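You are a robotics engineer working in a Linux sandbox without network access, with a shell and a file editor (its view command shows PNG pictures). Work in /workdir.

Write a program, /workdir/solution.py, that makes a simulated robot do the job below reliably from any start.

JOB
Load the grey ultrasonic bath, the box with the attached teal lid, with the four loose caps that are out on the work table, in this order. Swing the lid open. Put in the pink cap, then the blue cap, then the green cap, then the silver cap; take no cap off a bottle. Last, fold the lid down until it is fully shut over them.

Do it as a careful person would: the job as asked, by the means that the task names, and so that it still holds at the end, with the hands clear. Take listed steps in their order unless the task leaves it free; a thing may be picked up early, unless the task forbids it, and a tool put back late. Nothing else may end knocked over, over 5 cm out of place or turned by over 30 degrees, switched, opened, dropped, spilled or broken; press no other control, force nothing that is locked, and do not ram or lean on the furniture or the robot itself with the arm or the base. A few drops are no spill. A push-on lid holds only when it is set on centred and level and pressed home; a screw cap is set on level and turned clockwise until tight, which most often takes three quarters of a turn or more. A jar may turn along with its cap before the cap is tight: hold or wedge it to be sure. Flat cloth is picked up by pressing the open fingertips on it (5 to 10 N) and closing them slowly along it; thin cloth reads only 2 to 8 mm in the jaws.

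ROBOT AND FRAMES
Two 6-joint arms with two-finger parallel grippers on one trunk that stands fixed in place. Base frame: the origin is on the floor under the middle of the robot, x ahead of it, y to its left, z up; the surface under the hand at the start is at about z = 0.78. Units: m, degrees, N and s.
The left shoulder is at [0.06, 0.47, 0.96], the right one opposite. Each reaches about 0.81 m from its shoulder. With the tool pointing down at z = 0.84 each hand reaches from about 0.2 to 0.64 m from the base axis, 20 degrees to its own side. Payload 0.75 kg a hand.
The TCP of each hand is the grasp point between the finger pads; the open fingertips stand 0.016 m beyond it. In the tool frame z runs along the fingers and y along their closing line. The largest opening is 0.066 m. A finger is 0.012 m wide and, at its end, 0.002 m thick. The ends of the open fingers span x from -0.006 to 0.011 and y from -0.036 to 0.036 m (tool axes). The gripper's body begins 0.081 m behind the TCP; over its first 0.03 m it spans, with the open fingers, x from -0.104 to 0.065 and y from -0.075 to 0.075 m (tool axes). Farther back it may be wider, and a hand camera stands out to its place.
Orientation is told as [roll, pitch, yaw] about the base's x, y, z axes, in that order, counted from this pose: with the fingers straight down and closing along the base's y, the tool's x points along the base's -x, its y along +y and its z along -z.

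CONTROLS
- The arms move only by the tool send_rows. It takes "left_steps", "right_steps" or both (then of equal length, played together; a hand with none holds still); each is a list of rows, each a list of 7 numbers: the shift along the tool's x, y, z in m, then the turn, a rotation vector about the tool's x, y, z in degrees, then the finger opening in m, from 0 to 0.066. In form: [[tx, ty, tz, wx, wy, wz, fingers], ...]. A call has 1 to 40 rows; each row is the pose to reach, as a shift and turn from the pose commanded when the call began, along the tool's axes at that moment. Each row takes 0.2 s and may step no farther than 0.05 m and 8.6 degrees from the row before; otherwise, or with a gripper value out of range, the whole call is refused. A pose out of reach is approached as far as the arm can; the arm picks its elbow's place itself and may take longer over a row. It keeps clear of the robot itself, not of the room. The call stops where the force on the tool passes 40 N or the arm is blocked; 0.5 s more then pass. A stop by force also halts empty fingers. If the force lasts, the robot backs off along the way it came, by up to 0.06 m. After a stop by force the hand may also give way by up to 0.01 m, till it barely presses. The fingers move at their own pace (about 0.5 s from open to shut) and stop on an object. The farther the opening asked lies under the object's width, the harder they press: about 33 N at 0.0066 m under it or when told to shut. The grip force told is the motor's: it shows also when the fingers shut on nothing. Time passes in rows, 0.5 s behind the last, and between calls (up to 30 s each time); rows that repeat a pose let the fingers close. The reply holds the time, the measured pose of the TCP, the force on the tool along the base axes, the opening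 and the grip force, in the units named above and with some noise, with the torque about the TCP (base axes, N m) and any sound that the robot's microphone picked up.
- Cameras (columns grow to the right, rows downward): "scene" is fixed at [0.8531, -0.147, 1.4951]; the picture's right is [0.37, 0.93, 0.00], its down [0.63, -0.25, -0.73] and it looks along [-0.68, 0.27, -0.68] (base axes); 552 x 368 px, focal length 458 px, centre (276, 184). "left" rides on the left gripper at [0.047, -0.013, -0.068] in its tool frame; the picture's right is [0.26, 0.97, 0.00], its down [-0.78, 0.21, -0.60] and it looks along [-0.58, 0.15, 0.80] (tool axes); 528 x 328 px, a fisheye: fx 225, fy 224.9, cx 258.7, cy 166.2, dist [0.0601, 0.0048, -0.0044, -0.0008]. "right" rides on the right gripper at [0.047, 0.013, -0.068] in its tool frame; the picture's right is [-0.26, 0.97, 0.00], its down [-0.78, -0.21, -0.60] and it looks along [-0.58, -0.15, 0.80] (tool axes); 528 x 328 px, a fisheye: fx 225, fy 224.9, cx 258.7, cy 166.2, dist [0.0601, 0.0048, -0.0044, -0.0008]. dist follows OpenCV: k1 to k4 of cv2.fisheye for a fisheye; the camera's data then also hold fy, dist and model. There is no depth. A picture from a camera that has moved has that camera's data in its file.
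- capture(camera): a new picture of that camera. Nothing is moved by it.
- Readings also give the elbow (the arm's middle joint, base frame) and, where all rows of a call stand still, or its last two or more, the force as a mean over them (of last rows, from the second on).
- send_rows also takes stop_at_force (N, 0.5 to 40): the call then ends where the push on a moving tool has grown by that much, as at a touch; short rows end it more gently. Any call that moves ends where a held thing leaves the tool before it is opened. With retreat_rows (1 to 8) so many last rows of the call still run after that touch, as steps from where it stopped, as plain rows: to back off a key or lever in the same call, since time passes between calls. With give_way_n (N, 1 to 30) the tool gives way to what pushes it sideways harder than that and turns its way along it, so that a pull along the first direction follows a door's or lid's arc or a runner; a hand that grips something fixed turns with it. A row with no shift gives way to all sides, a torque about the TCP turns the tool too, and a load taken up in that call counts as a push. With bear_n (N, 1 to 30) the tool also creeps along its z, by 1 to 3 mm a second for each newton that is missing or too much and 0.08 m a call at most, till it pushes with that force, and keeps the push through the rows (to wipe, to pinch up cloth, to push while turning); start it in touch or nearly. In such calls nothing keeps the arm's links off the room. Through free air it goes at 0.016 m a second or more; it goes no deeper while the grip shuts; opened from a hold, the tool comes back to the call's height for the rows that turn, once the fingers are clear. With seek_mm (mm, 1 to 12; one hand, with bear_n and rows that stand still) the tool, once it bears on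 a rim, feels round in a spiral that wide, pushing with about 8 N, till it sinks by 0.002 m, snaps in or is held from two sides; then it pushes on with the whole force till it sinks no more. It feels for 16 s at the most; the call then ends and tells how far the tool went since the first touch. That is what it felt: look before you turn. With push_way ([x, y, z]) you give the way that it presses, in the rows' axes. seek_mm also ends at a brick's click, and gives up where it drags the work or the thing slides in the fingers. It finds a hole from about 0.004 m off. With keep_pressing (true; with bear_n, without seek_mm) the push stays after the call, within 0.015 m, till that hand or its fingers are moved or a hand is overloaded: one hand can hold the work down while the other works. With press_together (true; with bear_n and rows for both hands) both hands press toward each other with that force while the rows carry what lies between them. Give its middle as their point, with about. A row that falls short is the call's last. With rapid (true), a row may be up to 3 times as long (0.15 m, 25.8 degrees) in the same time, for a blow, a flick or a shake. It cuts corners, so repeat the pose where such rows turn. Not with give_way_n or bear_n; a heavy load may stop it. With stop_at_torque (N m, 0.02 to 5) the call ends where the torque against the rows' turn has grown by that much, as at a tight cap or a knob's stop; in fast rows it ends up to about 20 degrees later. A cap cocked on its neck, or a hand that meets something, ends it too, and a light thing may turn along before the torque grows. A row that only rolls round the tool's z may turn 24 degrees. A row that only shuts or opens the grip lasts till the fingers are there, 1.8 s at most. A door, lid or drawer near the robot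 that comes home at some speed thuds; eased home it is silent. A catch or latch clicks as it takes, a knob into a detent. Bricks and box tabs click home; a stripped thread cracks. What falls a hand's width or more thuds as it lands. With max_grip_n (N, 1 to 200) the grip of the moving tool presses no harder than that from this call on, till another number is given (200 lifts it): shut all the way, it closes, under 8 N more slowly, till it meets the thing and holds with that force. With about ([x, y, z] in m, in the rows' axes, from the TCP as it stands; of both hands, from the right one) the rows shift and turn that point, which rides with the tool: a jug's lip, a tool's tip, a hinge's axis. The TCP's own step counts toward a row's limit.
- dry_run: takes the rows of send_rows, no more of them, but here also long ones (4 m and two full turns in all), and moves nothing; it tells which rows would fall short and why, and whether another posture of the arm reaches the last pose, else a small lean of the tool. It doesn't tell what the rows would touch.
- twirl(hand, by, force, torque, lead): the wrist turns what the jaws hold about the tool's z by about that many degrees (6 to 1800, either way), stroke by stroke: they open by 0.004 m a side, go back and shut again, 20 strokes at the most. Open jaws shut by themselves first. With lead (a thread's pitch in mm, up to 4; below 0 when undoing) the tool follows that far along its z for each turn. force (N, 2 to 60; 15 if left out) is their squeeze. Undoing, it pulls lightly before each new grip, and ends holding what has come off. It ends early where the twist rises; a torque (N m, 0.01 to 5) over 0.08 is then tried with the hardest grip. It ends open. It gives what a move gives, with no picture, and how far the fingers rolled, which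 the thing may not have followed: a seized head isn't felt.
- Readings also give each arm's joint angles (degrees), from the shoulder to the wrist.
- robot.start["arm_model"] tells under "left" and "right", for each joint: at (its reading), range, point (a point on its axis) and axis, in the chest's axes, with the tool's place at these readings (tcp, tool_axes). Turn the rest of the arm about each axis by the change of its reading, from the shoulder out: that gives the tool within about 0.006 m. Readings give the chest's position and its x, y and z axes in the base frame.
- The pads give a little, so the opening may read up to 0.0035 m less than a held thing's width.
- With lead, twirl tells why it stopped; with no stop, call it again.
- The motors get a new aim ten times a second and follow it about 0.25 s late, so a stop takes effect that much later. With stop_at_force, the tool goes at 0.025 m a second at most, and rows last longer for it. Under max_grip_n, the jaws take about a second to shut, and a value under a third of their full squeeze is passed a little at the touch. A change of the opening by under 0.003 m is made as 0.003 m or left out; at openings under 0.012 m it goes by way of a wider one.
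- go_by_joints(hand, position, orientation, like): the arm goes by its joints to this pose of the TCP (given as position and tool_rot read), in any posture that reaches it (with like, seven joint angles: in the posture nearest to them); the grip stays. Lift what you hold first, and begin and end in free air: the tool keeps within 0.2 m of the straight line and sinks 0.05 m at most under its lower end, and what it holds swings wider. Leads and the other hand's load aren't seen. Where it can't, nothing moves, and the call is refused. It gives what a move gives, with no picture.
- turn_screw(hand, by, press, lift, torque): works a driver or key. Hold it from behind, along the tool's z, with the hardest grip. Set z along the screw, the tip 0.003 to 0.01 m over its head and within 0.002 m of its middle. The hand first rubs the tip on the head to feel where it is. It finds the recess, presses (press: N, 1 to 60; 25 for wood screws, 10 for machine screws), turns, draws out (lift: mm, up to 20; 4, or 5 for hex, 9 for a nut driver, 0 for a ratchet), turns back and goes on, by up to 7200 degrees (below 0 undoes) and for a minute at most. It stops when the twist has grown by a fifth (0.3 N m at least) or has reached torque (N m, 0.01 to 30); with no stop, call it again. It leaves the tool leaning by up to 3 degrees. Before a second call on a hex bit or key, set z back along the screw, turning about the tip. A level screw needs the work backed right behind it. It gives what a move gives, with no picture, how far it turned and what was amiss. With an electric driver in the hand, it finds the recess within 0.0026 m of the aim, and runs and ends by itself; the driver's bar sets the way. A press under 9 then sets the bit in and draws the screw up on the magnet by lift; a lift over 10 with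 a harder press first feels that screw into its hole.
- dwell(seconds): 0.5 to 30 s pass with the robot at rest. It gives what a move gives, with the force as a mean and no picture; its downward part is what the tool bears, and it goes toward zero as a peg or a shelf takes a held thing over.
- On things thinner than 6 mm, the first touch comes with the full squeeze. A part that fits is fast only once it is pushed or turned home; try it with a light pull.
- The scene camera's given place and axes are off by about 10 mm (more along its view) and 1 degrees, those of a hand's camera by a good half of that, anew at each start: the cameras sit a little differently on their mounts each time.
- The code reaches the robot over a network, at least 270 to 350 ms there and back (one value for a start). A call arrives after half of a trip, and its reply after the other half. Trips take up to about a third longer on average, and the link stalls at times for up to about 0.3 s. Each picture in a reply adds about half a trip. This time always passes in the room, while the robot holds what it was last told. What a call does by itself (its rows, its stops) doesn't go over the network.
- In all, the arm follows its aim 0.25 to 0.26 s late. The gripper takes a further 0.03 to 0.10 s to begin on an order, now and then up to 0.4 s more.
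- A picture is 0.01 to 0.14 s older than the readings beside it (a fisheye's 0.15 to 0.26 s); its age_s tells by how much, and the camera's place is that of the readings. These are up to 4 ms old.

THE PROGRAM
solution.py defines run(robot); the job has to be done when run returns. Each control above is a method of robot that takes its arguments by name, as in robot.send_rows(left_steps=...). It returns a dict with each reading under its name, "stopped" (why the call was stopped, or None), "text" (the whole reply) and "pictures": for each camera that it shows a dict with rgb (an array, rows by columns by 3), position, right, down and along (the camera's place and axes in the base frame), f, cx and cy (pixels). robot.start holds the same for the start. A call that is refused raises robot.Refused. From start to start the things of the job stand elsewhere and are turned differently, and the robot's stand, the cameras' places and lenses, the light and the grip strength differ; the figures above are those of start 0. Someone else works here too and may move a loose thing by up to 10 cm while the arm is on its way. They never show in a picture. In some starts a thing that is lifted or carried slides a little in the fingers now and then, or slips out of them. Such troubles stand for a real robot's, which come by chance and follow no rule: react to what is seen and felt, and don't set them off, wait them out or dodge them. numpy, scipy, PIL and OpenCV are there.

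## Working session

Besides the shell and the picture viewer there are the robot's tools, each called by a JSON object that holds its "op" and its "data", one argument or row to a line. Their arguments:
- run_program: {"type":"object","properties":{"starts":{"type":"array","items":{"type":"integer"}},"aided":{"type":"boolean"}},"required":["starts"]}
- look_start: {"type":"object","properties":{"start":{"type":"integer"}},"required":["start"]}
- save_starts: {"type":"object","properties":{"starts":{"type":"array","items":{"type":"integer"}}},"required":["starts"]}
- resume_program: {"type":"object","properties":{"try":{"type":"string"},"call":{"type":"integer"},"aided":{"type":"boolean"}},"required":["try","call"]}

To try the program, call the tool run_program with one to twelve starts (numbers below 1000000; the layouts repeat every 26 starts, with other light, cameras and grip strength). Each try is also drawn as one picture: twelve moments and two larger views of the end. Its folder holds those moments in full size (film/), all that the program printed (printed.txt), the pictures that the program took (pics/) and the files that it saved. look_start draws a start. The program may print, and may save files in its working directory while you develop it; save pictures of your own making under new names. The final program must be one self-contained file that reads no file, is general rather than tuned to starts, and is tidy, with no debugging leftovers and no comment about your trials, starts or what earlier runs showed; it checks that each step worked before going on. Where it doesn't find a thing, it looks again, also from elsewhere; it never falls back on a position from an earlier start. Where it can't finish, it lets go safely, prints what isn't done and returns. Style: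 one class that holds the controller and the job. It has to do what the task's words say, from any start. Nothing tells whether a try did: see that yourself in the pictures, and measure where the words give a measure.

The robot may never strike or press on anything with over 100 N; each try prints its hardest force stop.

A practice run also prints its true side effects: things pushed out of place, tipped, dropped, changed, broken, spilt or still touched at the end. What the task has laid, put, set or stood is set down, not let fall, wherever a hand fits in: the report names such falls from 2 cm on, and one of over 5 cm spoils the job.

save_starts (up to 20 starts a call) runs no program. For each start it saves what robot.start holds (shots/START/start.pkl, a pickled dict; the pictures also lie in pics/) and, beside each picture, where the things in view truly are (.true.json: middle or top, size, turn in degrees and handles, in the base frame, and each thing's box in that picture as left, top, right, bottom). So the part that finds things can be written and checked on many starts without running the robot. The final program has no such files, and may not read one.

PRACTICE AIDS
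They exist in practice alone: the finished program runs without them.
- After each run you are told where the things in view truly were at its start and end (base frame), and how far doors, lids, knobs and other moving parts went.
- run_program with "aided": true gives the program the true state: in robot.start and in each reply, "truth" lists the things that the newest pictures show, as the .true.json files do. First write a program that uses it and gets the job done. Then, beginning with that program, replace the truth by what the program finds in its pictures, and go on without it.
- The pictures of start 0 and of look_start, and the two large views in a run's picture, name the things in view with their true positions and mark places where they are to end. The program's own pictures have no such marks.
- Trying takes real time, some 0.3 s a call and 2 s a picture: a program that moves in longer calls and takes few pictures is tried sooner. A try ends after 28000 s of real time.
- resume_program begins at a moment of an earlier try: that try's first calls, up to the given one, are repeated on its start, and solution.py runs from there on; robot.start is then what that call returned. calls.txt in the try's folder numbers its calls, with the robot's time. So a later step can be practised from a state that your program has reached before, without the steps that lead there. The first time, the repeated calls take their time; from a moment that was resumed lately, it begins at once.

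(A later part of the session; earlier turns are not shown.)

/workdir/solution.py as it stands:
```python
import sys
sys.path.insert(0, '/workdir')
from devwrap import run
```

```bash
cd /workdir && cp core.py solution.py && cp core.py old/core_v7.py && python3 -c "import solution; print('ok')" && grep -n "open(\|workdir\|pickle\|import " solution.py && wc -l solution.py && ls; ls runs | tail -30
```

```text
ok
9:from types import SimpleNamespace
11:import cv2
12:import numpy as np
13:from scipy.ndimage import distance_transform_edt, map_coordinates
14:from scipy.spatial.transform import Rotation
1515 solution.py
__pycache__
anom.sh
bench.py
bench0.pkl
bench1.pkl
bfalse.py
brep.py
clr.py
common.py
core.py
crop.py
dev.py
devwrap.py
ed.py
edge.py
errmodel.py
etest.py
ev_16.pkl
ev_20.pkl
evalcaps.py
evrep.py
faultlock
final_check.py
fingers.py
fitpose.py
hand24.py
kin.py
lagfit.py
lagv.py
lasttank.py
mis.py
misfit.py
mkset.py
mont.py
old
ov.py
pics
poses.pkl
ptest.py
ptest2.py
ptest3.py
rep.py
replay.py
runs
s0.txt
s1.txt
sheet.py
shots
show.py
shut.py
silst.py
silv.py
silverset.pkl
simall.sh
simplan.py
simtank.py
smoke.py
solution.py
start0
tankmap.py
tedge.py
tr.sh
v
variants.py
vis.py
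vtest.py
w0.txt
w1.txt
wide.py
021_start26020
021_start26021
021_start26022
021_start26023
021_start26024
021_start26025
022_start102
022_start114
022_start119
022_start124
022_start46
022_start49
022_start50
022_start72
022_start88
022_start93
022_start94
022_start98
023_start128
023_start140
023_start142
023_start145
023_start147
023_start150
023_start154
023_start166
023_start171
023_start180
023_start192
023_start206
```

```bash
cd /workdir && sed -n 1,520p solution.py
```

```text
"""Load the four loose caps into the ultrasonic bath, then shut its lid.

The joint readings and the camera mounts are several millimetres and degrees off, so a Kalman
filter estimates these errors together with the places of the bath, its lid and the caps, from
outlines in the pictures. Every move is searched against a model of the hand and of the things
round it, and is sent with the friction of the joints made up for.
Lengths are in metres and angles in radians.
"""
from types import SimpleNamespace

import cv2
import numpy as np
from scipy.ndimage import distance_transform_edt, map_coordinates
from scipy.spatial.transform import Rotation

DEG = np.pi / 180
X, Y, Z = 0, 1, 2
SQUARE = np.array([[1, 1, 0], [1, -1, 0], [-1, 1, 0], [-1, -1, 0]])

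# The robot.
HANDS = ("left", "right")
SIDE = {"left": 1, "right": -1}
OTHER = {"left": "right", "right": "left"}
SHOULDER = {hand: np.array([0.06, 0.47 * SIDE[hand], 0.96]) for hand in HANDS}
PARKING = {hand: np.array([0.28, 0.42 * SIDE[hand], 1.1]) for hand in HANDS}
UPPER_ARM, CRANK, FOREARM, WRIST = np.hypot(0.3, 0.06), np.arctan2(0.06, 0.3), 0.3, 0.1997
LOWEST = np.array([-100, -60, 28, -145, 14, -158]) * DEG
HIGHEST = np.array([100, 65, 140, 145, 108, 158]) * DEG
# A joint's reading less its command, turning up and turning down; and per metre of the arm's stretch.
LAG = np.array([[-0.14, -0.5, -0.1, -0.25, -0.2, -0.27], [0.17, 0.0, 0.75, 0.3, 0.25, 0.27]]) * DEG
LAG_BY_STRETCH = np.array([[0, 1.5, 0, 0, 0, 0], [0, 5.15, 0, 0, 0, 0]]) * DEG
# The shift and the swing of a row at full pace.
ROW = (0.036, 7.5 * DEG)
DOWN = np.diag([-1.0, 1.0, -1.0])
WIDE_OPEN = 0.066
PAD_X = 0.004
# Sections of a finger: z, lowest and highest x, inner and outer y beyond half the opening.
FINGER = np.array([[-0.073, -0.020, 0.020, 0.006, 0.026],
                   [-0.048, -0.028, 0.028, 0.006, 0.026],
                   [-0.033, -0.018, 0.023, 0.004, 0.022],
                   [-0.012, -0.0105, 0.0165, 0.002, 0.0138],
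                   [0.016, -0.001, 0.009, 0.0, 0.001]])
# Boxes round the fingertips, the fingers and the body of a hand: centre and half size.
HAND_BOXES = (((0, 0, -0.002), (0.017, 0.022, 0.018)), ((0, 0, -0.045), (0.028, 0.036, 0.03)),
              ((-0.022, 0, -0.16), (0.092, 0.078, 0.09)))
# The outline of a fingertip as the hand's camera sees it.
FINGERTIP = np.array([[0.01459, 0.01377, -0.012], [0.00923, 0.00023, 0.016],
                      [-0.00092, 0.0, 0.016], [-0.01046, 0.00251, -0.012]])

# The work. The bath's frame has x along the hinge and y toward it; the lid's lies in the hinge.
TABLE, TANK_FLOOR, RIM = 0.78, 0.835, 0.901
WORK_AREA = np.array([[0.27, -0.38], [0.67, 0.38]])
GRID_STEP = 0.003
TABLE_GRID = np.stack(np.meshgrid(*(np.arange(*ends, GRID_STEP) for ends in WORK_AREA.T),
                                  [TABLE + 0.005]), -1)[:, :, 0]
BODY_HALF = np.array([0.088, 0.056])
TANK_HALF, TANK_CORNER = np.array([0.074, 0.042]), 0.012
HINGE = np.array([0.0, 0.060, RIM])
LID_CENTRE, LID_HALF = np.array([0.0, -0.0615, 0.0015]), np.array([0.088, 0.056, 0.0015])
BAR, BAR_HALF, BAR_RADIUS = np.array([0.0, -0.080, 0.029]), 0.028, 0.004
CAP_SIZE = {"pink": (0.0105, 0.0135), "blue": (0.0105, 0.0135),
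            "green": (0.0105, 0.0135), "silver": (0.0085, 0.014)}

# The angles to which the lid is led, and those by which it is judged.
LID_OPEN, LID_HOME = 97 * DEG, -3 * DEG
LID_OPEN_ENOUGH, LID_STAYS, LID_SHUT = 88 * DEG, 68 * DEG, 3 * DEG
LID_GAP, LID_FORCE, CAP_FORCE = 0.024, 8, 14
LID_GRIP, CAP_GRIP = np.array([PAD_X, 0, 0.004]), np.array([PAD_X, 0, 0.008])
# Where the lid can be pinched: the place, how far along the hinge from it, and the tool's rolls.
LID_HOLDS = {"bar": (BAR, 0.012, (-80 * DEG, 50 * DEG)),
             "edge": (np.array([0, -0.107, 0.0015]), 0.078, (-98 * DEG, -82 * DEG))}
HANDOVER_ANGLES, HANDOVER_COST, RELAY_COST = (20 * DEG, 30 * DEG, 45 * DEG), 7, 7
# A move that costs this much breaks a joint's limit or touches something.
UNSAFE = 100

# The filter's state.
BATH, LID, BATH_AND_LID = slice(0, 3), 3, slice(0, 4)
OFFSETS = {"left": slice(4, 10), "right": slice(10, 16)}
MOUNT = {"left": slice(16, 22), "right": slice(22, 28), "scene": slice(28, 34)}
PLAY = slice(34, 40)
CAP = {name: slice(40 + 3 * i, 43 + 3 * i) for i, name in enumerate(CAP_SIZE)}
BATH_DOUBT = np.array([0.08, 0.08, 2.0])
OFFSET_DOUBT = np.array([1.3, 1.3, 1.3, 2.3, 2.3, 2.3]) * DEG
PLAY_DOUBT = np.array([0.08, 0.08, 0.1, 0.25, 0.25, 0.25]) * DEG
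HAND_MOUNT_DOUBT = np.repeat([0.0055, 0.5 * DEG], 3)
SCENE_MOUNT_DOUBT = np.repeat([0.010, 1.0 * DEG], 3)
CAP_DOUBT = np.array([0.02, 0.02, 0.3])
LID_MOVED_DOUBT = np.array([0.006, 0.006, 2 * DEG, 60 * DEG])
BATH_MOVED_DOUBT = np.array([0.06, 0.06, 20 * DEG, 3 * DEG])


# ---------------------------------------------------------------------------- geometry

def norm(v):
    return np.linalg.norm(v, axis=-1)


def unit(v):
    return v / (norm(v)[..., None] + 1e-12)


def dot(a, b):
    return (a * b).sum(-1)


def vector(*parts):
    return np.stack(np.broadcast_arrays(*parts), -1)


def apply(R, v):
    return (R @ np.asarray(v)[..., None])[..., 0]


def back(R):
    return np.swapaxes(R, -1, -2)


def turn(axis, angle):
    """Rotation matrices about one of the axes."""
    i, j = (axis + 1) % 3, (axis + 2) % 3
    R = np.zeros(np.shape(angle) + (3, 3))
    R[..., axis, axis] = 1
    R[..., i, i] = R[..., j, j] = np.cos(angle)
    R[..., j, i] = np.sin(angle)
    R[..., i, j] = -np.sin(angle)
    return R


def aimed(heading, lean, side):
    """Tool orientation: down, turned to a heading, leant about its closing line and across it."""
    return turn(Z, heading) @ turn(X, side) @ turn(Y, lean) @ DOWN


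def forward(hand, q):
    """Position and orientation of the tool, and the elbow's place, at these joint angles."""
    swivel = turn(Z, q[..., 0])
    elbow = SHOULDER[hand] + UPPER_ARM * (swivel @ turn(Y, q[..., 1] + CRANK))[..., Z]
    forearm = swivel @ turn(Y, q[..., 1] + q[..., 2])
    R = forearm @ turn(Z, q[..., 3]) @ turn(Y, q[..., 4]) @ turn(Z, q[..., 5])
    return elbow + FOREARM * forearm[..., Z] + WRIST * R[..., Z], R, elbow


def inverse(hand, p, R):
    """Joint angles for a pose of the tool; out of reach, the elbow's falls below its range."""
    w = p - WRIST * R[..., Z] - SHOULDER[hand]
    swivel = np.arctan2(w[..., Y], w[..., X])
    c = (dot(w, w) - UPPER_ARM ** 2 - FOREARM ** 2) / (2 * UPPER_ARM * FOREARM)
    bend = np.arccos(np.clip(c, -1, 1)) - np.maximum(c - 1, 0)
    lift = (np.arctan2(norm(w[..., :2]), w[..., Z])
            - np.arctan2(FOREARM * np.sin(bend), UPPER_ARM + FOREARM * np.cos(bend)))
    M = back(turn(Z, swivel) @ turn(Y, lift + bend)) @ R
    return vector(swivel, lift - CRANK, bend + CRANK, np.arctan2(M[..., 1, 2], M[..., 0, 2]),
                  np.arccos(np.clip(M[..., 2, 2], -1, 1)), np.arctan2(M[..., 2, 1], -M[..., 2, 0]))


def step_sizes(hand, path, shift, swing):
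    """The steps of a joint path, in units of this shift or this swing."""
    p, R, _ = forward(hand, path)
    swings = np.maximum(Rotation.from_matrix(back(R[:-1]) @ R[1:]).magnitude(),
                        np.abs(np.diff(path, axis=0)).max(1))
    return np.maximum(norm(np.diff(p, axis=0)) / shift, swings / swing)


def subdivide(hand, path, shift, swing):
    """The joint path in steps that shift and swing the tool by no more than about this much."""
    counts = step_sizes(hand, path, shift, swing).astype(int) + 1
    return np.vstack([path[:1]] + [np.linspace(a, b, n + 1)[1:]
                                   for a, b, n in zip(path, path[1:], counts)])


def resample(path, times, count):
    """The path, whose points are passed at these times, at so many even times."""
    return vector(*(np.interp(np.linspace(times[0], times[-1], count), times, joint) for joint in path.T))


def paced(hand, path, pace):
    """The joint path in even steps, which are shorter where the arm is nearly straight."""
    path = subdivide(hand, path, 0.01, 2 * DEG)
    speeds = pace * np.interp(path[1:, 2], [30 * DEG, 60 * DEG], [0.4, 1])
    rows = np.r_[0, np.cumsum(step_sizes(hand, path, *ROW) / speeds + 1e-9)]
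    return resample(path, rows, int(rows[-1]) + 2)


def joint_lags(hand, q):
    """How far friction and weight keep each joint from its command, turning up and turning down."""
    p, R, _ = forward(hand, q)
    return LAG + LAG_BY_STRETCH * norm((p - WRIST / 2 * R[:, Z] - SHOULDER[hand])[:2])


def hand_spheres(hand, gap):
    """Centres in the tool's frame and radii of spheres that cover the hand and its wrist."""
    z = np.linspace(FINGER[0, 0], FINGER[-1, 0], 11)
    low, high, inner, outer = (np.interp(z, FINGER[:, 0], column) for column in FINGER.T[1:])
    edges = [(low, inner), (high, inner), (low, outer), (high, outer), ((low + high) / 2, outer)]
    fingers = [vector(x, sign * (y + gap / 2), z, 0.0) for x, y in edges for sign in (1, -1)]
    rail = [(x, y, -0.087, 0.016) for x in (-0.008, 0.008) for y in np.linspace(-0.064, 0.064, 7)]
    housing = [(x, y, z, 0.02) for x, z in ((-0.1, -0.11), (-0.08, -0.122)) for y in (-0.01, 0.01)]
    rest = [(-0.05, 0, -0.12, 0.02), (-0.015, 0, -0.11, 0.033), (0.028, 0, -0.095, 0.016),
            (0.052, -0.015 * SIDE[hand], -0.082, 0.016),
            (0, 0, -0.14, 0.035), (0, 0, -0.17, 0.035), (0, 0, -0.2, 0.035)]
    spheres = np.vstack(fingers + rail + housing + rest)
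    return spheres[:, :3], spheres[:, 3]


def box_distance(points, centre, half):
    """Signed distance from a box; the points' coordinates come as a list of arrays."""
    beyond = [np.abs(p - float(c)) - float(h) for p, c, h in zip(points, centre, half)]
    outside = np.sqrt(sum(np.maximum(d, 0) ** 2 for d in beyond))
    return outside + np.minimum(np.maximum.reduce(beyond), 0)


def lid_pose(state):
    """The lid's frame for states that begin with the bath's x, y, heading and the lid's angle."""
    bath = turn(Z, state[..., 2])
    origin = vector(state[..., 0], state[..., 1], 0.0) + bath @ HINGE
    return origin, bath @ turn(X, -state[..., LID])


def lid_slant(state, eye):
    """How squarely the lid faces an eye: 1 from straight over it, 0 from its edge."""
    origin, axes = lid_pose(state)
    return np.abs(unit(eye - origin - axes @ LID_CENTRE) @ axes[:, Z])


def evolve(rng, cost, population, spread, rounds=8, brood=300, bounds=(-np.inf, np.inf)):
    """Random search: mutate the best of a population by ever less. Gives them and their costs."""
    costs = cost(population)
    for k in range(rounds):
        best = np.argsort(costs)[:max(4, brood // 10)]
        parents = population[rng.choice(best, brood)]
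        sizes = 0.04 ** (k / rounds) * rng.uniform(0.2, 1.0, (brood, 1))
        young = np.clip(parents + sizes * spread * rng.normal(size=parents.shape), *bounds)
        population, costs = np.vstack([population[best], young]), np.r_[costs[best], cost(young)]
    return population[costs.argmin()], costs.min()


# ---------------------------------------------------------------------------- pictures

def project(lens, Q):
    """Pixels of points given in the camera's frame."""
    focal = np.array([lens["f"], lens.get("fy", lens["f"])])
    centre = np.array([lens["cx"], lens["cy"]]) - 0.5
    if lens.get("model") != "fisheye":
        return centre + focal * Q[..., :2] / np.maximum(Q[..., 2:], 1e-3)
    angle = np.minimum(np.arctan2(norm(Q[..., :2]), Q[..., Z]), 1.6)
    bent = angle * np.polyval([*lens["dist"][::-1], 1], angle ** 2)
    return centre + focal * unit(Q[..., :2]) * bent[..., None]


def pick(image, pixels):
    """The image's values at the nearest pixels."""
    height, width = image.shape[:2]
    at = np.clip(pixels + 0.5, 0, [width - 1, height - 1]).astype(int)
    return image[at[..., 1], at[..., 0]]


def log_colours(smooth):
    """Green over red, blue over green and brightness, as logarithms."""
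    red, green, blue = np.moveaxis(np.log(smooth + 6), -1, 0)
    return vector(green - red, blue - green, green)


def valid_pixels(lens):
    """Where the picture shows the room: off its border, and inside a fisheye's circle."""
    height, width = lens["rgb"].shape[:2]
    valid = np.zeros((height, width), bool)
    valid[2:-2, 2:-2] = True
    if lens.get("model") == "fisheye":
        rows, columns = np.indices(valid.shape)
        valid &= np.hypot(columns - lens["cx"], rows - lens["cy"]) < 0.475 * width
    return valid


def small_blots(mask):
    """The parts of a mask that are small and compact."""
    _, labels, stats, _ = cv2.connectedComponentsWithStats(mask.astype(np.uint8))
    width, height, area = stats[:, 2:].T
    return ((np.maximum(width, height) < 70) & (area > 0.5 * width * height))[labels]


def classify(colours, valid):
    """For each part, an image: 1 where it has the part's colour, -1 where not, 0 if unsure.
    The silver cap is a mirror: it is as grey as the table, but for dark blots."""
    a, b, light = np.moveaxis(colours, -1, 0)
    masks = {"lid": (a > 0.14) & (np.abs(b) < 0.35 * a) & (b < 0.08),
             "pink": (a < -0.2) & (b > -0.02 * a) & (b < -0.5 * a) & (light > -2.5),
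             "blue": (a > 0.18) & (b > 0.2 * a) & (b < 0.8 * a) & (light > -2),
             "green": (b < -0.18) & (a > -0.15 * b) & (a < -0.9 * b) & (light > -2),
             "silver": np.where(light > -1.0, np.hypot(a, b) < 0.12, small_blots(light <= -1.0)),
             "fingers": light < -0.6}
    other = np.where(light > -0.7, -1, 0)
    square = np.ones((3, 3), np.uint8)
    return {part: np.where(cv2.morphologyEx(mask.astype(np.uint8), cv2.MORPH_OPEN, square), 1, other)
            * valid for part, mask in masks.items()}


def edge_directions(smooth):
    """Doubled-angle direction of the sharp edge at each pixel, fading to nothing in the grain."""
    sharp = smooth - cv2.GaussianBlur(smooth, (0, 0), 3)
    gx, gy = (cv2.Sobel(sharp, cv2.CV_32F, *order) / 8 for order in ((1, 0), (0, 1)))
    tensor = vector(dot(gx, gx) - dot(gy, gy), 2 * dot(gx, gy), dot(gx, gx) + dot(gy, gy))
    tensor = cv2.GaussianBlur(tensor, (0, 0), 0.7)
    grain = 3 * np.percentile(tensor[..., 2][smooth[..., 1] > 40], 30) + 1
    return tensor[..., :2] / (tensor[..., 2:] + grain)


def find_edges(view, part, pixels, normals, reach):
    """How far along each normal the part's edge lies, and where one was found."""
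    steps = np.arange(-reach - 0.75, reach + 0.8, 0.25)
    line = pixels[:, None] + steps[:, None] * normals[:, None]
    profile = vector(*(map_coordinates(plane, [line[..., 1], line[..., 0]], order=1, mode="nearest")
                       for plane in np.moveaxis(view.smooth, -1, 0)))
    contrast = norm(profile[:, 6:] - profile[:, :-6])
    steps, line = steps[3:-3], line[:, 3:-3]
    inside, outside = (pick(view.kinds[part], line + k * normals[:, None]) for k in (-2.5, 3))
    fits = (inside == 1) & ((outside != 0) if part == "silver" else (outside == -1))
    peak = (contrast * fits * np.exp(-0.5 * (steps / reach) ** 2)).argmax(1)[:, None]
    top = np.take_along_axis(contrast, peak, 1)
    weights = np.maximum(contrast - 0.7 * top, 0) * (np.abs(steps - steps[peak]) < 1.6) + 1e-9
    found = np.take_along_axis(fits, peak, 1) & (top > 3) & (np.abs(steps[peak]) < reach - 0.2)
    return weights @ steps / weights.sum(1), found[:, 0]


def lid_outline(eye):
    """Points on the lid's silhouette as seen from eye, and outward directions; in its frame."""
    eye = eye - LID_CENTRE
    points, outward = [], []
    for axis, count in ((X, 14), (Y, 22)):
        for sign in (1, -1):
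            edge = np.zeros((count, 3))
            edge[:, axis] = sign * LID_HALF[axis]
            edge[:, 1 - axis] = np.linspace(-1, 1, count) * (LID_HALF[1 - axis] - 0.005)
            edge[:, Z] = LID_HALF[Z] * np.sign(eye[Z]) * np.sign(LID_HALF[axis] - sign * eye[axis])
            across = unit(np.cross(np.eye(3)[1 - axis], edge - eye))
            points.append(edge + LID_CENTRE)
            outward.append(across * np.sign(dot(across, edge))[:, None])
    return np.vstack(points), np.vstack(outward)


def fingers_outline(eye, gap):
    """Points on the fingertips' silhouettes, and outward directions; in the tool's frame."""
    points, outward = [], []
    for sign in (1, -1):
        corners = (FINGERTIP + [0, gap / 2, 0]) * [1, sign, 1]
        for a, b, count in zip(corners, corners[1:], (12, 3, 12)):
            edge = np.linspace(a, b, count + 2)[1:-1]
            across = unit(np.cross(b - a, edge - eye))
            points.append(edge)
            outward.append(across * np.sign(dot(across, edge - corners.mean(0)))[:, None])
    return np.vstack(points), np.vstack(outward)


def cap_outline(eye, radius, half):
    """Points on a cap's silhouette and, last, on the inner rim of the end that faces the eye, with
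    outward directions; in its frame, z being its axis."""
    sight = unit(-eye)[..., None, :]
    facing = -np.sign(sight[..., Z])
    sideways = unit(np.cross([0.0, 0.0, 1.0], sight))
    arc = np.linspace(35, 145, 8) * DEG
    angles = np.r_[arc, -arc, np.repeat([0, np.pi], 4), np.zeros(8)] - facing * np.r_[np.zeros(24), arc]
    flattening = np.abs(sight[..., Z]) + 1e-6
    outward = unit((flattening * np.cos(angles))[..., None] * sideways
                   + np.sin(angles)[..., None] * np.cross(sight, sideways))
    ends = np.sign(outward[..., Z] - radius * sight[..., Z] / norm(eye)[..., None])
    ends[..., 16:24] = np.tile(np.linspace(-0.7, 0.7, 4), 2)
    ends[..., 24:] = facing
    return radius * unit(outward * [1, 1, 0]) + vector(0, 0, half * ends), outward


class BathLoader:
    """The estimate of the scene, the controller of both arms and the job."""

    def __init__(self, robot):
        self.robot = robot
        self.reading = robot.start
        self.troubles = (RuntimeError, np.linalg.LinAlgError, robot.Refused)
        self.rng = np.random.default_rng(0)
        doubts = np.r_[BATH_DOUBT, 0.3 * DEG, OFFSET_DOUBT, OFFSET_DOUBT, HAND_MOUNT_DOUBT,
                       HAND_MOUNT_DOUBT, SCENE_MOUNT_DOUBT, PLAY_DOUBT, np.tile(CAP_DOUBT, 4)]
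        self.state = np.zeros(len(doubts))
        self.state[:2] = WORK_AREA.mean(0)
        self.covariance = np.diag(doubts ** 2)
        self.bath_known = False
        self.caps = {name: SimpleNamespace(known=False, lying=False, floor=TABLE)
                     for name in CAP_SIZE}
        self.white = {}
        self.mounts = {}
        self.gap = {hand: WIDE_OPEN for hand in HANDS}
        self.command = {}
        self.extra_lag = {hand: np.zeros_like(LAG) for hand in HANDS}
        self.adrift = set(HANDS)
        self.stance = dict.fromkeys(HANDS)
        self.held = None
        self.seen = set()
        self.bath_in_doubt = False
        self.touched = set()
        self.over_tank = set()
        self.failed_picks = []
        self.table = WORK_AREA.copy()
        self.cord = np.zeros(TABLE_GRID.shape[:2], bool)
        self.cord_distance = np.ones(self.cord.shape)

    # ------------------------------------------------------------------------ seeing

    def tool_reading(self, hand):
        rotation = Rotation.from_euler("xyz", self.reading[f"{hand}_tool_rot"], degrees=True)
        return np.array(self.reading[f"{hand}_position"]), rotation.as_matrix() @ DOWN

    def forget(self, where, doubt):
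        """Make a part of the state this uncertain, and independent of the rest."""
        self.covariance[where, :] = self.covariance[:, where] = 0
        self.covariance[where, where] = np.diag(np.square(doubt))

    def prepare(self, camera, lens):
        """A picture with its camera's place (on the hand, for a hand's camera) and its colours."""
        p = np.array(lens["position"])
        R = Rotation.from_matrix(np.c_[lens["right"], lens["down"], lens["along"]]).as_matrix()
        view = SimpleNamespace(camera=camera, lens=lens, p=p, R=R, valid=valid_pixels(lens))
        if camera in HANDS:
            tool, axes = self.tool_reading(camera)
            view.p, view.R = axes.T @ (p - tool), axes.T @ R
            view.joints = inverse(camera, tool, axes)
            view.gap = self.reading[f"{camera}_finger_gap"]
            self.mounts[camera] = view.p
        self.state[PLAY] = 0
        self.forget(PLAY, PLAY_DOUBT)
        view.smooth = cv2.GaussianBlur(lens["rgb"].astype(np.float32), (0, 0), 0.8)
        colours = log_colours(view.smooth)
        if camera not in self.white:
            self.white[camera] = self.table_colour(view, colours)
        view.kinds = classify(colours - self.white[camera], view.valid)
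        view.edges = edge_directions(view.smooth)
        view.plain = cv2.erode((view.kinds["silver"] == 1).astype(np.uint8), np.ones((5, 5), np.uint8)) > 0
        return view

    def table_colour(self, view, colours):
        """How the grey table looks to this camera."""
        spots = vector(*np.meshgrid(np.arange(0.3, 0.6, 0.01), np.arange(-0.4, 0.4, 0.01)), TABLE)
        pixels = self.pixels(view, spots)
        seen = pick(colours, pixels)[pick(view.valid, pixels)]
        if len(seen) < 50:
            seen = colours[view.valid]
        seen = seen[norm(seen[:, :2]) <= max(0.2, np.percentile(norm(seen[:, :2]), 20))]
        return np.median(seen[seen[:, 2] > np.percentile(seen[:, 2], 75) - 0.4], 0)

    def camera_pose(self, view, state):
        """Where a view's camera truly was, for one state or for many."""
        error = state[..., MOUNT[view.camera]]
        p = view.p + error[..., :3]
        R = turn(X, error[..., 3]) @ turn(Y, error[..., 4]) @ turn(Z, error[..., 5]) @ view.R
        if view.camera in HANDS:
            tool, axes = self.part_pose("fingers", state, view)
            return tool + apply(axes, p), axes @ R
        return p, R

    def part_pose(self, part, state, view=None):
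        """The frame of the lid, of the fingers in a view, or of a cap."""
        if part == "lid":
            return lid_pose(state)
        if part == "fingers":
            joints = view.joints + state[..., OFFSETS[view.camera]] + state[..., PLAY]
            return forward(view.camera, joints)[:2]
        return self.cap_pose(part, state[..., CAP[part]], self.caps[part])

    @staticmethod
    def cap_pose(name, place, rest):
        radius, half = CAP_SIZE[name]
        height = rest.floor + (radius if rest.lying else half)
        return (vector(place[..., X], place[..., Y], height),
                turn(Z, place[..., 2]) @ turn(Y, rest.lying * np.pi / 2))

    def pixels(self, view, points):
        p, R = self.camera_pose(view, self.state)
        return project(view.lens, (points - p) @ R)

    def part_pixels(self, view, part, state, points):
        """Pixels of points on a part, for one state or for many."""
        p, R = self.camera_pose(view, state)
        origin, axes = self.part_pose(part, state, view)
        shift = apply(back(R), origin - p)[..., None, :]
        return project(view.lens, points @ (back(axes) @ R) + shift)

    def outline(self, view, part, state):
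        """Points on a part's silhouette in a view, and outward directions; in the part's frame."""
        origin, axes = self.part_pose(part, state, view)
        eye = axes.T @ (self.camera_pose(view, state)[0] - origin)
        if part == "lid":
            return lid_outline(eye)
        if part == "fingers":
            return fingers_outline(eye, view.gap)
        points, outward = cap_outline(eye, *CAP_SIZE[part])
        return points[:24], outward[:24]

    def match(self, view, part, tries=1500):
        """Among the states that the filter allows, the one whose outline suits the picture best."""
        root = np.linalg.cholesky(self.covariance)
        if part == "lid":
            angles = np.linspace(0, 2 * np.pi, 32, endpoint=False)
            ring = vector(np.cos(angles), np.sin(angles), 0.0)
            ring /= np.abs(ring).max(1, keepdims=True)
            layers = [(LID_CENTRE + ring * (LID_HALF - depth), LID_CENTRE + ring * (LID_HALF + depth))
                      for depth in (0.004, 0.012, 0.03)]
        else:
            points, outward = self.outline(view, part, self.state)
            layers = [(points - depth * outward, points + depth * outward) for depth in (0.001, 0.002)]
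        inner, outer = (np.vstack(side) for side in zip(*layers))

        def cost(draws):
            states = self.state + draws @ root.T
            inside, outside = (pick(view.kinds[part], self.part_pixels(view, part, states, points))
                               for points in (inner, outer))
            misses = 0.5 * (inside == -1) + 0.5 * (outside == 1) - (inside == 1) * (outside == -1)
            return misses.mean(1) + 0.001 * dot(draws, draws)

        draws = self.rng.normal(size=(tries, len(self.state))) * self.rng.uniform(0, 1.5, (tries, 1))
        return self.state + root @ evolve(self.rng, cost, draws, 0.5, rounds=9)[0]

    def fuse(self, view, part, state, reaches, least, surprise):
        """Fit a part's outline to the picture's edges, beginning at this state. The filter takes
        the fit if at least that share of the outline is met and it isn't too surprising."""
```

{"op": "run_program", "data": {
  "starts": [52000,52001,52002,52003,52004,52005,52006,52007,52008,52009,52010,52011]
}}

```text
start 52000: the program ran to its end; ended at 406 s after 154 calls; force stops 0; side effects: none; picture: runs/024_start52000/film.png
truly, at the start (base frame, m): bath lid middle [0.43, 0.023, 0.903], turned to -0.0 degrees (shut 0.0, open 100.0); spray cap middle [0.49, 0.2, 0.794], turned -90.0 degrees; spray cap middle [0.45, -0.1, 0.794], turned -90.0 degrees; spray cap middle [0.41, 0.2, 0.794], turned -90.0 degrees; roll-on cap middle [0.38, -0.1, 0.794], turned -90.0 degrees; bath start button middle [0.458, -0.043, 0.836], slid to -0.0 (shut 0.0, open 0.003); ultrasonic bath middle [0.431, 0.028, 0.842], turned -12.0 degrees; ultrasonic bath cord middle [0.584, -0.042, 0.791]
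truly, at the end (base frame, m): bath lid middle [0.43, 0.024, 0.903], turned to -0.0 degrees (shut 0.0, open 100.0)
truly, parts that move: bath lid turns from 0 (shut) to 100 (open) degrees: -0 at the start, -0 to 100 on the way, -0 at the end; bath start button slides from 0 (shut) to 3 (open) mm: -0 at the start, -0 to -0 on the way, -0 at the end
The four caps are in the bath and its lid is shut.

start 52001: the program ran to its end; ended at 443 s after 160 calls; force stops 0; side effects: none; picture: runs/024_start52001/film.png
truly, at the start (base frame, m): bath lid middle [0.412, 0.044, 0.903], turned to -0.0 degrees (shut 0.0, open 100.0); spray cap middle [0.49, 0.2, 0.794], turned -90.0 degrees; spray cap middle [0.45, -0.1, 0.794], turned -90.0 degrees; spray cap middle [0.41, 0.2, 0.794], turned -90.0 degrees; roll-on cap middle [0.38, -0.1, 0.794], turned -90.0 degrees; bath start button middle [0.34, 0.05, 0.836], slid to -0.0 (shut 0.0, open 0.003); ultrasonic bath middle [0.415, 0.041, 0.842], turned -130.0 degrees; ultrasonic bath cord middle [0.469, -0.18, 0.792]
truly, at the end (base frame, m): bath lid middle [0.412, 0.043, 0.903], turned to -0.0 degrees (shut 0.0, open 100.0); spray cap middle [0.409, 0.022, 0.849], turned -6.0 degrees; bath top [0.414, 0.042, 0.835], turned -131.0 degrees; spray cap middle [0.433, 0.064, 0.849], turned 174.0 degrees; spray cap middle [0.465, 0.071, 0.849], turned -11.0 degrees; roll-on cap middle [0.384, 0.048, 0.849], turned -147.0 degrees; ultrasonic bath cord middle [0.468, -0.181, 0.792]
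truly, parts that move: bath lid turns from 0 (shut) to 100 (open) degrees: -0 at the start, -0 to 100 on the way, -0 at the end; bath start button slides from 0 (shut) to 3 (open) mm: -0 at the start, -0 to -0 on the way, -0 at the end
The four caps are in the bath and its lid is shut.

start 52002: the program ran to its end; ended at 448 s after 165 calls; force stops 0; side effects: none; picture: runs/024_start52002/film.png
truly, at the start (base frame, m): bath lid middle [0.489, -0.005, 0.903], turned to -0.0 degrees (shut 0.0, open 100.0); spray cap middle [0.49, 0.1, 0.794], turned -90.0 degrees; spray cap middle [0.449, -0.201, 0.794], turned -89.0 degrees; spray cap middle [0.41, 0.1, 0.794], turned -90.0 degrees; roll-on cap middle [0.38, -0.2, 0.794], turned -90.0 degrees; bath start button middle [0.451, 0.056, 0.836], slid to -0.0 (shut 0.0, open 0.003); ultrasonic bath middle [0.489, -0.01, 0.842], turned 176.0 degrees; ultrasonic bath cord middle [0.471, -0.194, 0.791]
truly, at the end (base frame, m): bath lid middle [0.489, -0.006, 0.903], turned to -0.0 degrees (shut 0.0, open 100.0); spray cap middle [0.494, -0.027, 0.849], turned -101.0 degrees; bath top [0.489, -0.007, 0.835], turned 176.0 degrees; spray cap middle [0.479, -0.001, 0.849], turned -139.0 degrees; spray cap middle [0.531, -0.029, 0.849], turned -103.0 degrees; roll-on cap middle [0.457, -0.025, 0.849], turned -23.0 degrees; ultrasonic bath cord middle [0.471, -0.194, 0.791]
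truly, parts that move: bath lid turns from 0 (shut) to 100 (open) degrees: -0 at the start, -0 to 100 on the way, -0 at the end; bath start button slides from 0 (shut) to 3 (open) mm: -0 at the start, -0 to -0 on the way, -0 at the end
The four caps are in the bath and its lid is shut.

start 52003: the program ran to its end; ended at 520 s after 186 calls; force stops 0; side effects: none; picture: runs/024_start52003/film.png
truly, at the start (base frame, m): bath lid middle [0.458, -0.03, 0.903], turned to -0.0 degrees (shut 0.0, open 100.0); spray cap middle [0.49, 0.1, 0.794], turned -90.0 degrees; spray cap middle [0.45, -0.2, 0.794], turned -90.0 degrees; spray cap middle [0.41, 0.1, 0.794], turned -90.0 degrees; roll-on cap middle [0.38, -0.2, 0.794], turned -90.0 degrees; ultrasonic bath middle [0.458, -0.025, 0.842], turned -4.0 degrees; bath start button middle [0.496, -0.091, 0.836], slid to -0.0 (shut 0.0, open 0.003); ultrasonic bath cord middle [0.58, -0.127, 0.791]
truly, at the end (base frame, m): bath lid middle [0.458, -0.03, 0.903], turned to -0.0 degrees (shut 0.0, open 100.0); bath top [0.458, -0.028, 0.835], turned -4.0 degrees
truly, parts that move: bath lid turns from 0 (shut) to 100 (open) degrees: -0 at the start, -0 to 100 on the way, -0 at the end; bath start button slides from 0 (shut) to 3 (open) mm: -0 at the start, -0 to -0 on the way, -0 at the end
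The four caps are in the bath and its lid is shut.

start 52004: the program ran to its end; ended at 412 s after 155 calls; force stops 0; side effects: none; picture: runs/024_start52004/film.png
truly, at the start (base frame, m): bath lid middle [0.413, 0.053, 0.903], turned to -0.0 degrees (shut 0.0, open 100.0); spray cap middle [0.49, 0.15, 0.794], turned -90.0 degrees; spray cap middle [0.45, -0.15, 0.794], turned -90.0 degrees; spray cap middle [0.41, 0.15, 0.794], turned -90.0 degrees; roll-on cap middle [0.38, -0.15, 0.794], turned -90.0 degrees; bath start button middle [0.362, 0.103, 0.836], slid to -0.0 (shut 0.0, open 0.003); ultrasonic bath middle [0.413, 0.048, 0.842], turned -171.0 degrees; ultrasonic bath cord middle [0.456, -0.141, 0.791]
truly, at the end (base frame, m): bath lid middle [0.413, 0.053, 0.903], turned to -0.0 degrees (shut 0.0, open 100.0); spray cap middle [0.382, 0.033, 0.849], turned -106.0 degrees; bath top [0.413, 0.051, 0.835], turned -171.0 degrees; spray cap middle [0.391, 0.066, 0.849], turned -155.0 degrees; spray cap middle [0.44, 0.042, 0.849], turned -102.0 degrees; bath start button middle [0.362, 0.103, 0.836], slid to -0.0 (shut 0.0, open 0.003)
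truly, parts that move: bath lid turns from 0 (shut) to 100 (open) degrees: -0 at the start, -0 to 100 on the way, -0 at the end; bath start button slides from 0 (shut) to 3 (open) mm: -0 at the start, -0 to -0 on the way, -0 at the end
The four caps are in the bath and its lid is shut.

start 52005: the program ran to its end; ended at 486 s after 168 calls; force stops 0; side effects: none; picture: runs/024_start52005/film.png
truly, at the start (base frame, m): bath lid middle [0.453, 0.035, 0.903], turned to -0.0 degrees (shut 0.0, open 100.0); spray cap middle [0.49, 0.2, 0.794], turned -90.0 degrees; spray cap middle [0.45, -0.1, 0.794], turned -90.0 degrees; spray cap middle [0.41, 0.2, 0.794], turned -90.0 degrees; roll-on cap middle [0.38, -0.1, 0.794], turned -90.0 degrees; ultrasonic bath middle [0.458, 0.036, 0.842], turned -78.0 degrees; ultrasonic bath cord middle [0.529, -0.161, 0.795]
truly, at the end (base frame, m): bath lid middle [0.453, 0.035, 0.903], turned to -0.0 degrees (shut 0.0, open 100.0)
truly, parts that move: bath lid turns from 0 (shut) to 100 (open) degrees: -0 at the start, -0 to 96.2 on the way, -0 at the end; bath start button slides from 0 (shut) to 3 (open) mm: -0 at the start, -0 to -0 on the way, -0 at the end
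The four caps are in the bath and its lid is shut.

start 52006: the program ran to its end; ended at 423 s after 157 calls; force stops 0; side effects: none; picture: runs/024_start52006/film.png
truly, at the start (base frame, m): bath lid middle [0.396, 0.007, 0.903], turned to -0.0 degrees (shut 0.0, open 100.0); spray cap middle [0.49, 0.15, 0.794], turned -90.0 degrees; spray cap middle [0.45, -0.15, 0.794], turned -90.0 degrees; spray cap middle [0.41, 0.15, 0.794], turned -90.0 degrees; roll-on cap middle [0.38, -0.15, 0.794], turned -90.0 degrees; bath start button middle [0.427, -0.057, 0.836], slid to -0.0 (shut 0.0, open 0.003); ultrasonic bath middle [0.397, 0.012, 0.842], turned -10.0 degrees; ultrasonic bath cord middle [0.557, -0.082, 0.791]
truly, at the end (base frame, m): bath lid middle [0.396, 0.008, 0.903], turned to -0.0 degrees (shut 0.0, open 100.0); bath top [0.396, 0.009, 0.835], turned -10.0 degrees
truly, parts that move: bath lid turns from 0 (shut) to 100 (open) degrees: -0 at the start, -0 to 100 on the way, -0 at the end; bath start button slides from 0 (shut) to 3 (open) mm: -0 at the start, -0 to -0 on the way, -0 at the end
The four caps are in the bath and its lid is shut.

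start 52007: the program ran to its end; ended at 461 s after 173 calls; force stops 0; side effects: none; picture: runs/024_start52007/film.png
truly, at the start (base frame, m): bath lid middle [0.435, 0.004, 0.903], turned to -0.0 degrees (shut 0.0, open 100.0); spray cap middle [0.49, 0.15, 0.794], turned -90.0 degrees; spray cap middle [0.45, -0.15, 0.794], turned -90.0 degrees; spray cap middle [0.41, 0.15, 0.794], turned -90.0 degrees; roll-on cap middle [0.38, -0.15, 0.794], turned -90.0 degrees; bath start button middle [0.444, 0.076, 0.836], slid to -0.0 (shut 0.0, open 0.003); ultrasonic bath middle [0.432, 0.001, 0.842], turned 137.0 degrees; ultrasonic bath cord middle [0.459, -0.126, 0.791]
truly, at the end (base frame, m): bath lid middle [0.435, 0.004, 0.903], turned to -0.0 degrees (shut 0.0, open 100.0); spray cap middle [0.455, -0.024, 0.849], turned -140.0 degrees; bath top [0.434, 0.003, 0.835], turned 137.0 degrees; spray cap middle [0.409, 0.0, 0.849], turned -68.0 degrees; spray cap middle [0.427, 0.028, 0.849], turned -150.0 degrees; roll-on cap middle [0.45, 0.007, 0.849], turned -73.0 degrees
truly, parts that move: bath lid turns from 0 (shut) to 100 (open) degrees: -0 at the start, -0 to 100 on the way, -0 at the end; bath start button slides from 0 (shut) to 3 (open) mm: -0 at the start, -0 to -0 on the way, -0 at the end
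The four caps are in the bath and its lid is shut.

start 52008: the program ran to its end; ended at 419 s after 147 calls; force stops 0; side effects: none; picture: runs/024_start52008/film.png
truly, at the start (base frame, m): bath lid middle [0.351, 0.0, 0.903], turned to -0.0 degrees (shut 0.0, open 100.0); spray cap middle [0.49, 0.15, 0.794], turned -90.0 degrees; spray cap middle [0.45, -0.15, 0.794], turned -90.0 degrees; spray cap middle [0.41, 0.15, 0.794], turned -90.0 degrees; roll-on cap middle [0.38, -0.15, 0.794], turned -90.0 degrees; bath start button middle [0.293, 0.042, 0.836], slid to -0.0 (shut 0.0, open 0.003); ultrasonic bath middle [0.353, -0.005, 0.842], turned -162.0 degrees; ultrasonic bath cord middle [0.436, -0.173, 0.791]
truly, at the end (base frame, m): bath lid middle [0.351, -0.001, 0.903], turned to -0.0 degrees (shut 0.0, open 100.0); spray cap middle [0.337, -0.023, 0.849], turned -68.0 degrees; bath top [0.352, -0.002, 0.835], turned -162.0 degrees; spray cap middle [0.391, -0.004, 0.849], turned 102.0 degrees; spray cap middle [0.368, 0.017, 0.849], turned -94.0 degrees; ultrasonic bath cord middle [0.436, -0.173, 0.791]
truly, parts that move: bath lid turns from 0 (shut) to 100 (open) degrees: -0 at the start, -0 to 100 on the way, -0 at the end; bath start button slides from 0 (shut) to 3 (open) mm: -0 at the start, -0 to -0 on the way, -0 at the end
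The four caps are in the bath and its lid is shut.

start 52009: the program ran to its end; ended at 424 s after 163 calls; force stops 0; side effects: none; picture: runs/024_start52009/film.png
truly, at the start (base frame, m): bath lid middle [0.365, 0.001, 0.903], turned to -0.0 degrees (shut 0.0, open 100.0); spray cap middle [0.49, 0.15, 0.794], turned -90.0 degrees; spray cap middle [0.45, -0.15, 0.794], turned -90.0 degrees; spray cap middle [0.41, 0.15, 0.794], turned -90.0 degrees; roll-on cap middle [0.38, -0.15, 0.794], turned -90.0 degrees; ultrasonic bath middle [0.367, 0.006, 0.842], turned -25.0 degrees; bath start button middle [0.379, -0.069, 0.836], slid to -0.0 (shut 0.0, open 0.003)
truly, at the end (base frame, m): bath lid middle [0.366, 0.002, 0.903], turned to -0.0 degrees (shut 0.0, open 100.0); bath top [0.367, 0.004, 0.835], turned -24.0 degrees; bath start button middle [0.38, -0.068, 0.836], slid to -0.0 (shut 0.0, open 0.003)
truly, parts that move: bath lid turns from 0 (shut) to 100 (open) degrees: -0 at the start, -0 to 100 on the way, -0 at the end; bath start button slides from 0 (shut) to 3 (open) mm: -0 at the start, -0 to -0 on the way, -0 at the end
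The four caps are in the bath and its lid is shut.

start 52010: the program ran to its end; ended at 616 s after 220 calls; force stops 0; side effects: none; picture: runs/024_start52010/film.png
truly, at the start (base frame, m): bath lid middle [0.509, 0.045, 0.903], turned to -0.0 degrees (shut 0.0, open 100.0); spray cap middle [0.54, 0.2, 0.794], turned -90.0 degrees; spray cap middle [0.5, -0.1, 0.794], turned -90.0 degrees; spray cap middle [0.46, 0.2, 0.794], turned -90.0 degrees; roll-on cap middle [0.43, -0.1, 0.794], turned -90.0 degrees; ultrasonic bath middle [0.514, 0.043, 0.842], turned -116.0 degrees; ultrasonic bath cord middle [0.55, -0.183, 0.795]
truly, at the end (base frame, m): bath lid middle [0.51, 0.042, 0.903], turned to -0.0 degrees (shut 0.0, open 100.0)
truly, parts that move: bath lid turns from 0 (shut) to 100 (open) degrees: -0 at the start, -0 to 100 on the way, -0 at the end; bath start button slides from 0 (shut) to 3 (open) mm: -0 at the start, -0 to -0 on the way, -0 at the end
The four caps are in the bath and its lid is shut.

start 52011: the program ran to its end; ended at 490 s after 177 calls; force stops 0; side effects: none; picture: runs/024_start52011/film.png
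truly, at the start (base frame, m): bath lid middle [0.428, 0.048, 0.903], turned to -0.0 degrees (shut 0.0, open 100.0); spray cap middle [0.49, 0.15, 0.794], turned -90.0 degrees; spray cap middle [0.45, -0.15, 0.794], turned -90.0 degrees; spray cap middle [0.41, 0.15, 0.794], turned -90.0 degrees; roll-on cap middle [0.38, -0.15, 0.794], turned -90.0 degrees; bath start button middle [0.38, 0.101, 0.836], slid to -0.0 (shut 0.0, open 0.003); ultrasonic bath middle [0.428, 0.043, 0.842], turned -174.0 degrees; ultrasonic bath cord middle [0.457, -0.142, 0.791]; ultrasonic bath plug middle [0.65, -0.25, 0.801], turned -90.0 degrees
truly, at the end (base frame, m): bath lid middle [0.428, 0.047, 0.903], turned to -0.0 degrees (shut 0.0, open 100.0); spray cap middle [0.411, 0.027, 0.849], turned -115.0 degrees; bath top [0.428, 0.046, 0.835], turned -174.0 degrees; spray cap middle [0.433, 0.053, 0.849], turned 175.0 degrees; spray cap middle [0.463, 0.031, 0.849], turned -98.0 degrees; roll-on cap middle [0.385, 0.048, 0.849], turned -91.0 degrees; bath start button middle [0.38, 0.101, 0.836], slid to -0.0 (shut 0.0, open 0.003); ultrasonic bath cord middle [0.457, -0.143, 0.791]
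truly, parts that move: bath lid turns from 0 (shut) to 100 (open) degrees: -0 at the start, -0 to 100 on the way, -0 at the end; bath start button slides from 0 (shut) to 3 (open) mm: -0 at the start, -0 to -0 on the way, -0 at the end
The four caps are in the bath and its lid is shut.
```

```bash
cd /workdir && cat final_check.py && rm -f v/a.png; python3 final_check.py runs/024_*; ls -la v/a.png
```

```text
import sys,glob,json,numpy as np,cv2
from core import *
def tile(ims,c):
    while len(ims)%c: ims.append(ims[0]*0)
    return np.vstack([np.hstack(ims[i:i+c]) for i in range(0,len(ims),c)])
ims=[]
for run in sys.argv[1:]:
    best=None
    for f in sorted(glob.glob(run+'/pics/*_[lr]*.png'),reverse=True)[:14]:
        rgb=cv2.imread(f)[...,::-1].copy();lens=json.load(open(f[:-4]+'.json'));lens['rgb']=rgb
        col=log_colours(cv2.GaussianBlur(rgb.astype(np.float32),(0,0),.8));val=valid_pixels(lens)
        grey=col[val&(norm(col[...,:2])<.2)];k=classify(col-np.r_[np.median(grey[:,:2],0),np.percentile(grey[:,2],70)],val)
        cs=[]
        for n in('pink','blue','green'):
            _,_,st,ce=cv2.connectedComponentsWithStats((k[n]==1).astype(np.uint8))
            cs.append([c for s,c in zip(st[1:],ce[1:]) if 90<s[4]<2500])
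        trios=[np.array([a,b,c]) for a in cs[0] for b in cs[1] for c in cs[2]]
        trios=[t for t in trios if np.ptp(t,axis=0).max()<150]
        if trios: best=(f,rgb,min(trios,key=lambda t:np.ptp(t,axis=0).max()).mean(0).astype(int));break
    if best is None: a=np.zeros((300,330,3),np.uint8);f='none'
    else:
        f,rgb,c=best
        a=cv2.resize(np.pad(rgb,((100,100),(110,110),(0,0)))[c[1]:c[1]+200,c[0]:c[0]+220],(330,300),interpolation=cv2.INTER_CUBIC)
    cv2.putText(a,run.split('start')[1]+' '+f.split('/')[-1][:-4],(5,20),0,.6,(255,0,0),2)
    e=cv2.imread(sorted(glob.glob(run+'/film/*.png'))[-1])[...,::-1];h,w=e.shape[:2]
    e=cv2.resize(e[int(.25*h):,int(.15*w):int(.7*w)],(330,300),interpolation=cv2.INTER_AREA)
    ims.append(np.hstack([a,e]))
cv2.imwrite('v/a.png',tile(ims,3)[...,::-1])
-rw-r--r-- 1 agent agent 2462922 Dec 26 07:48 v/a.png
```

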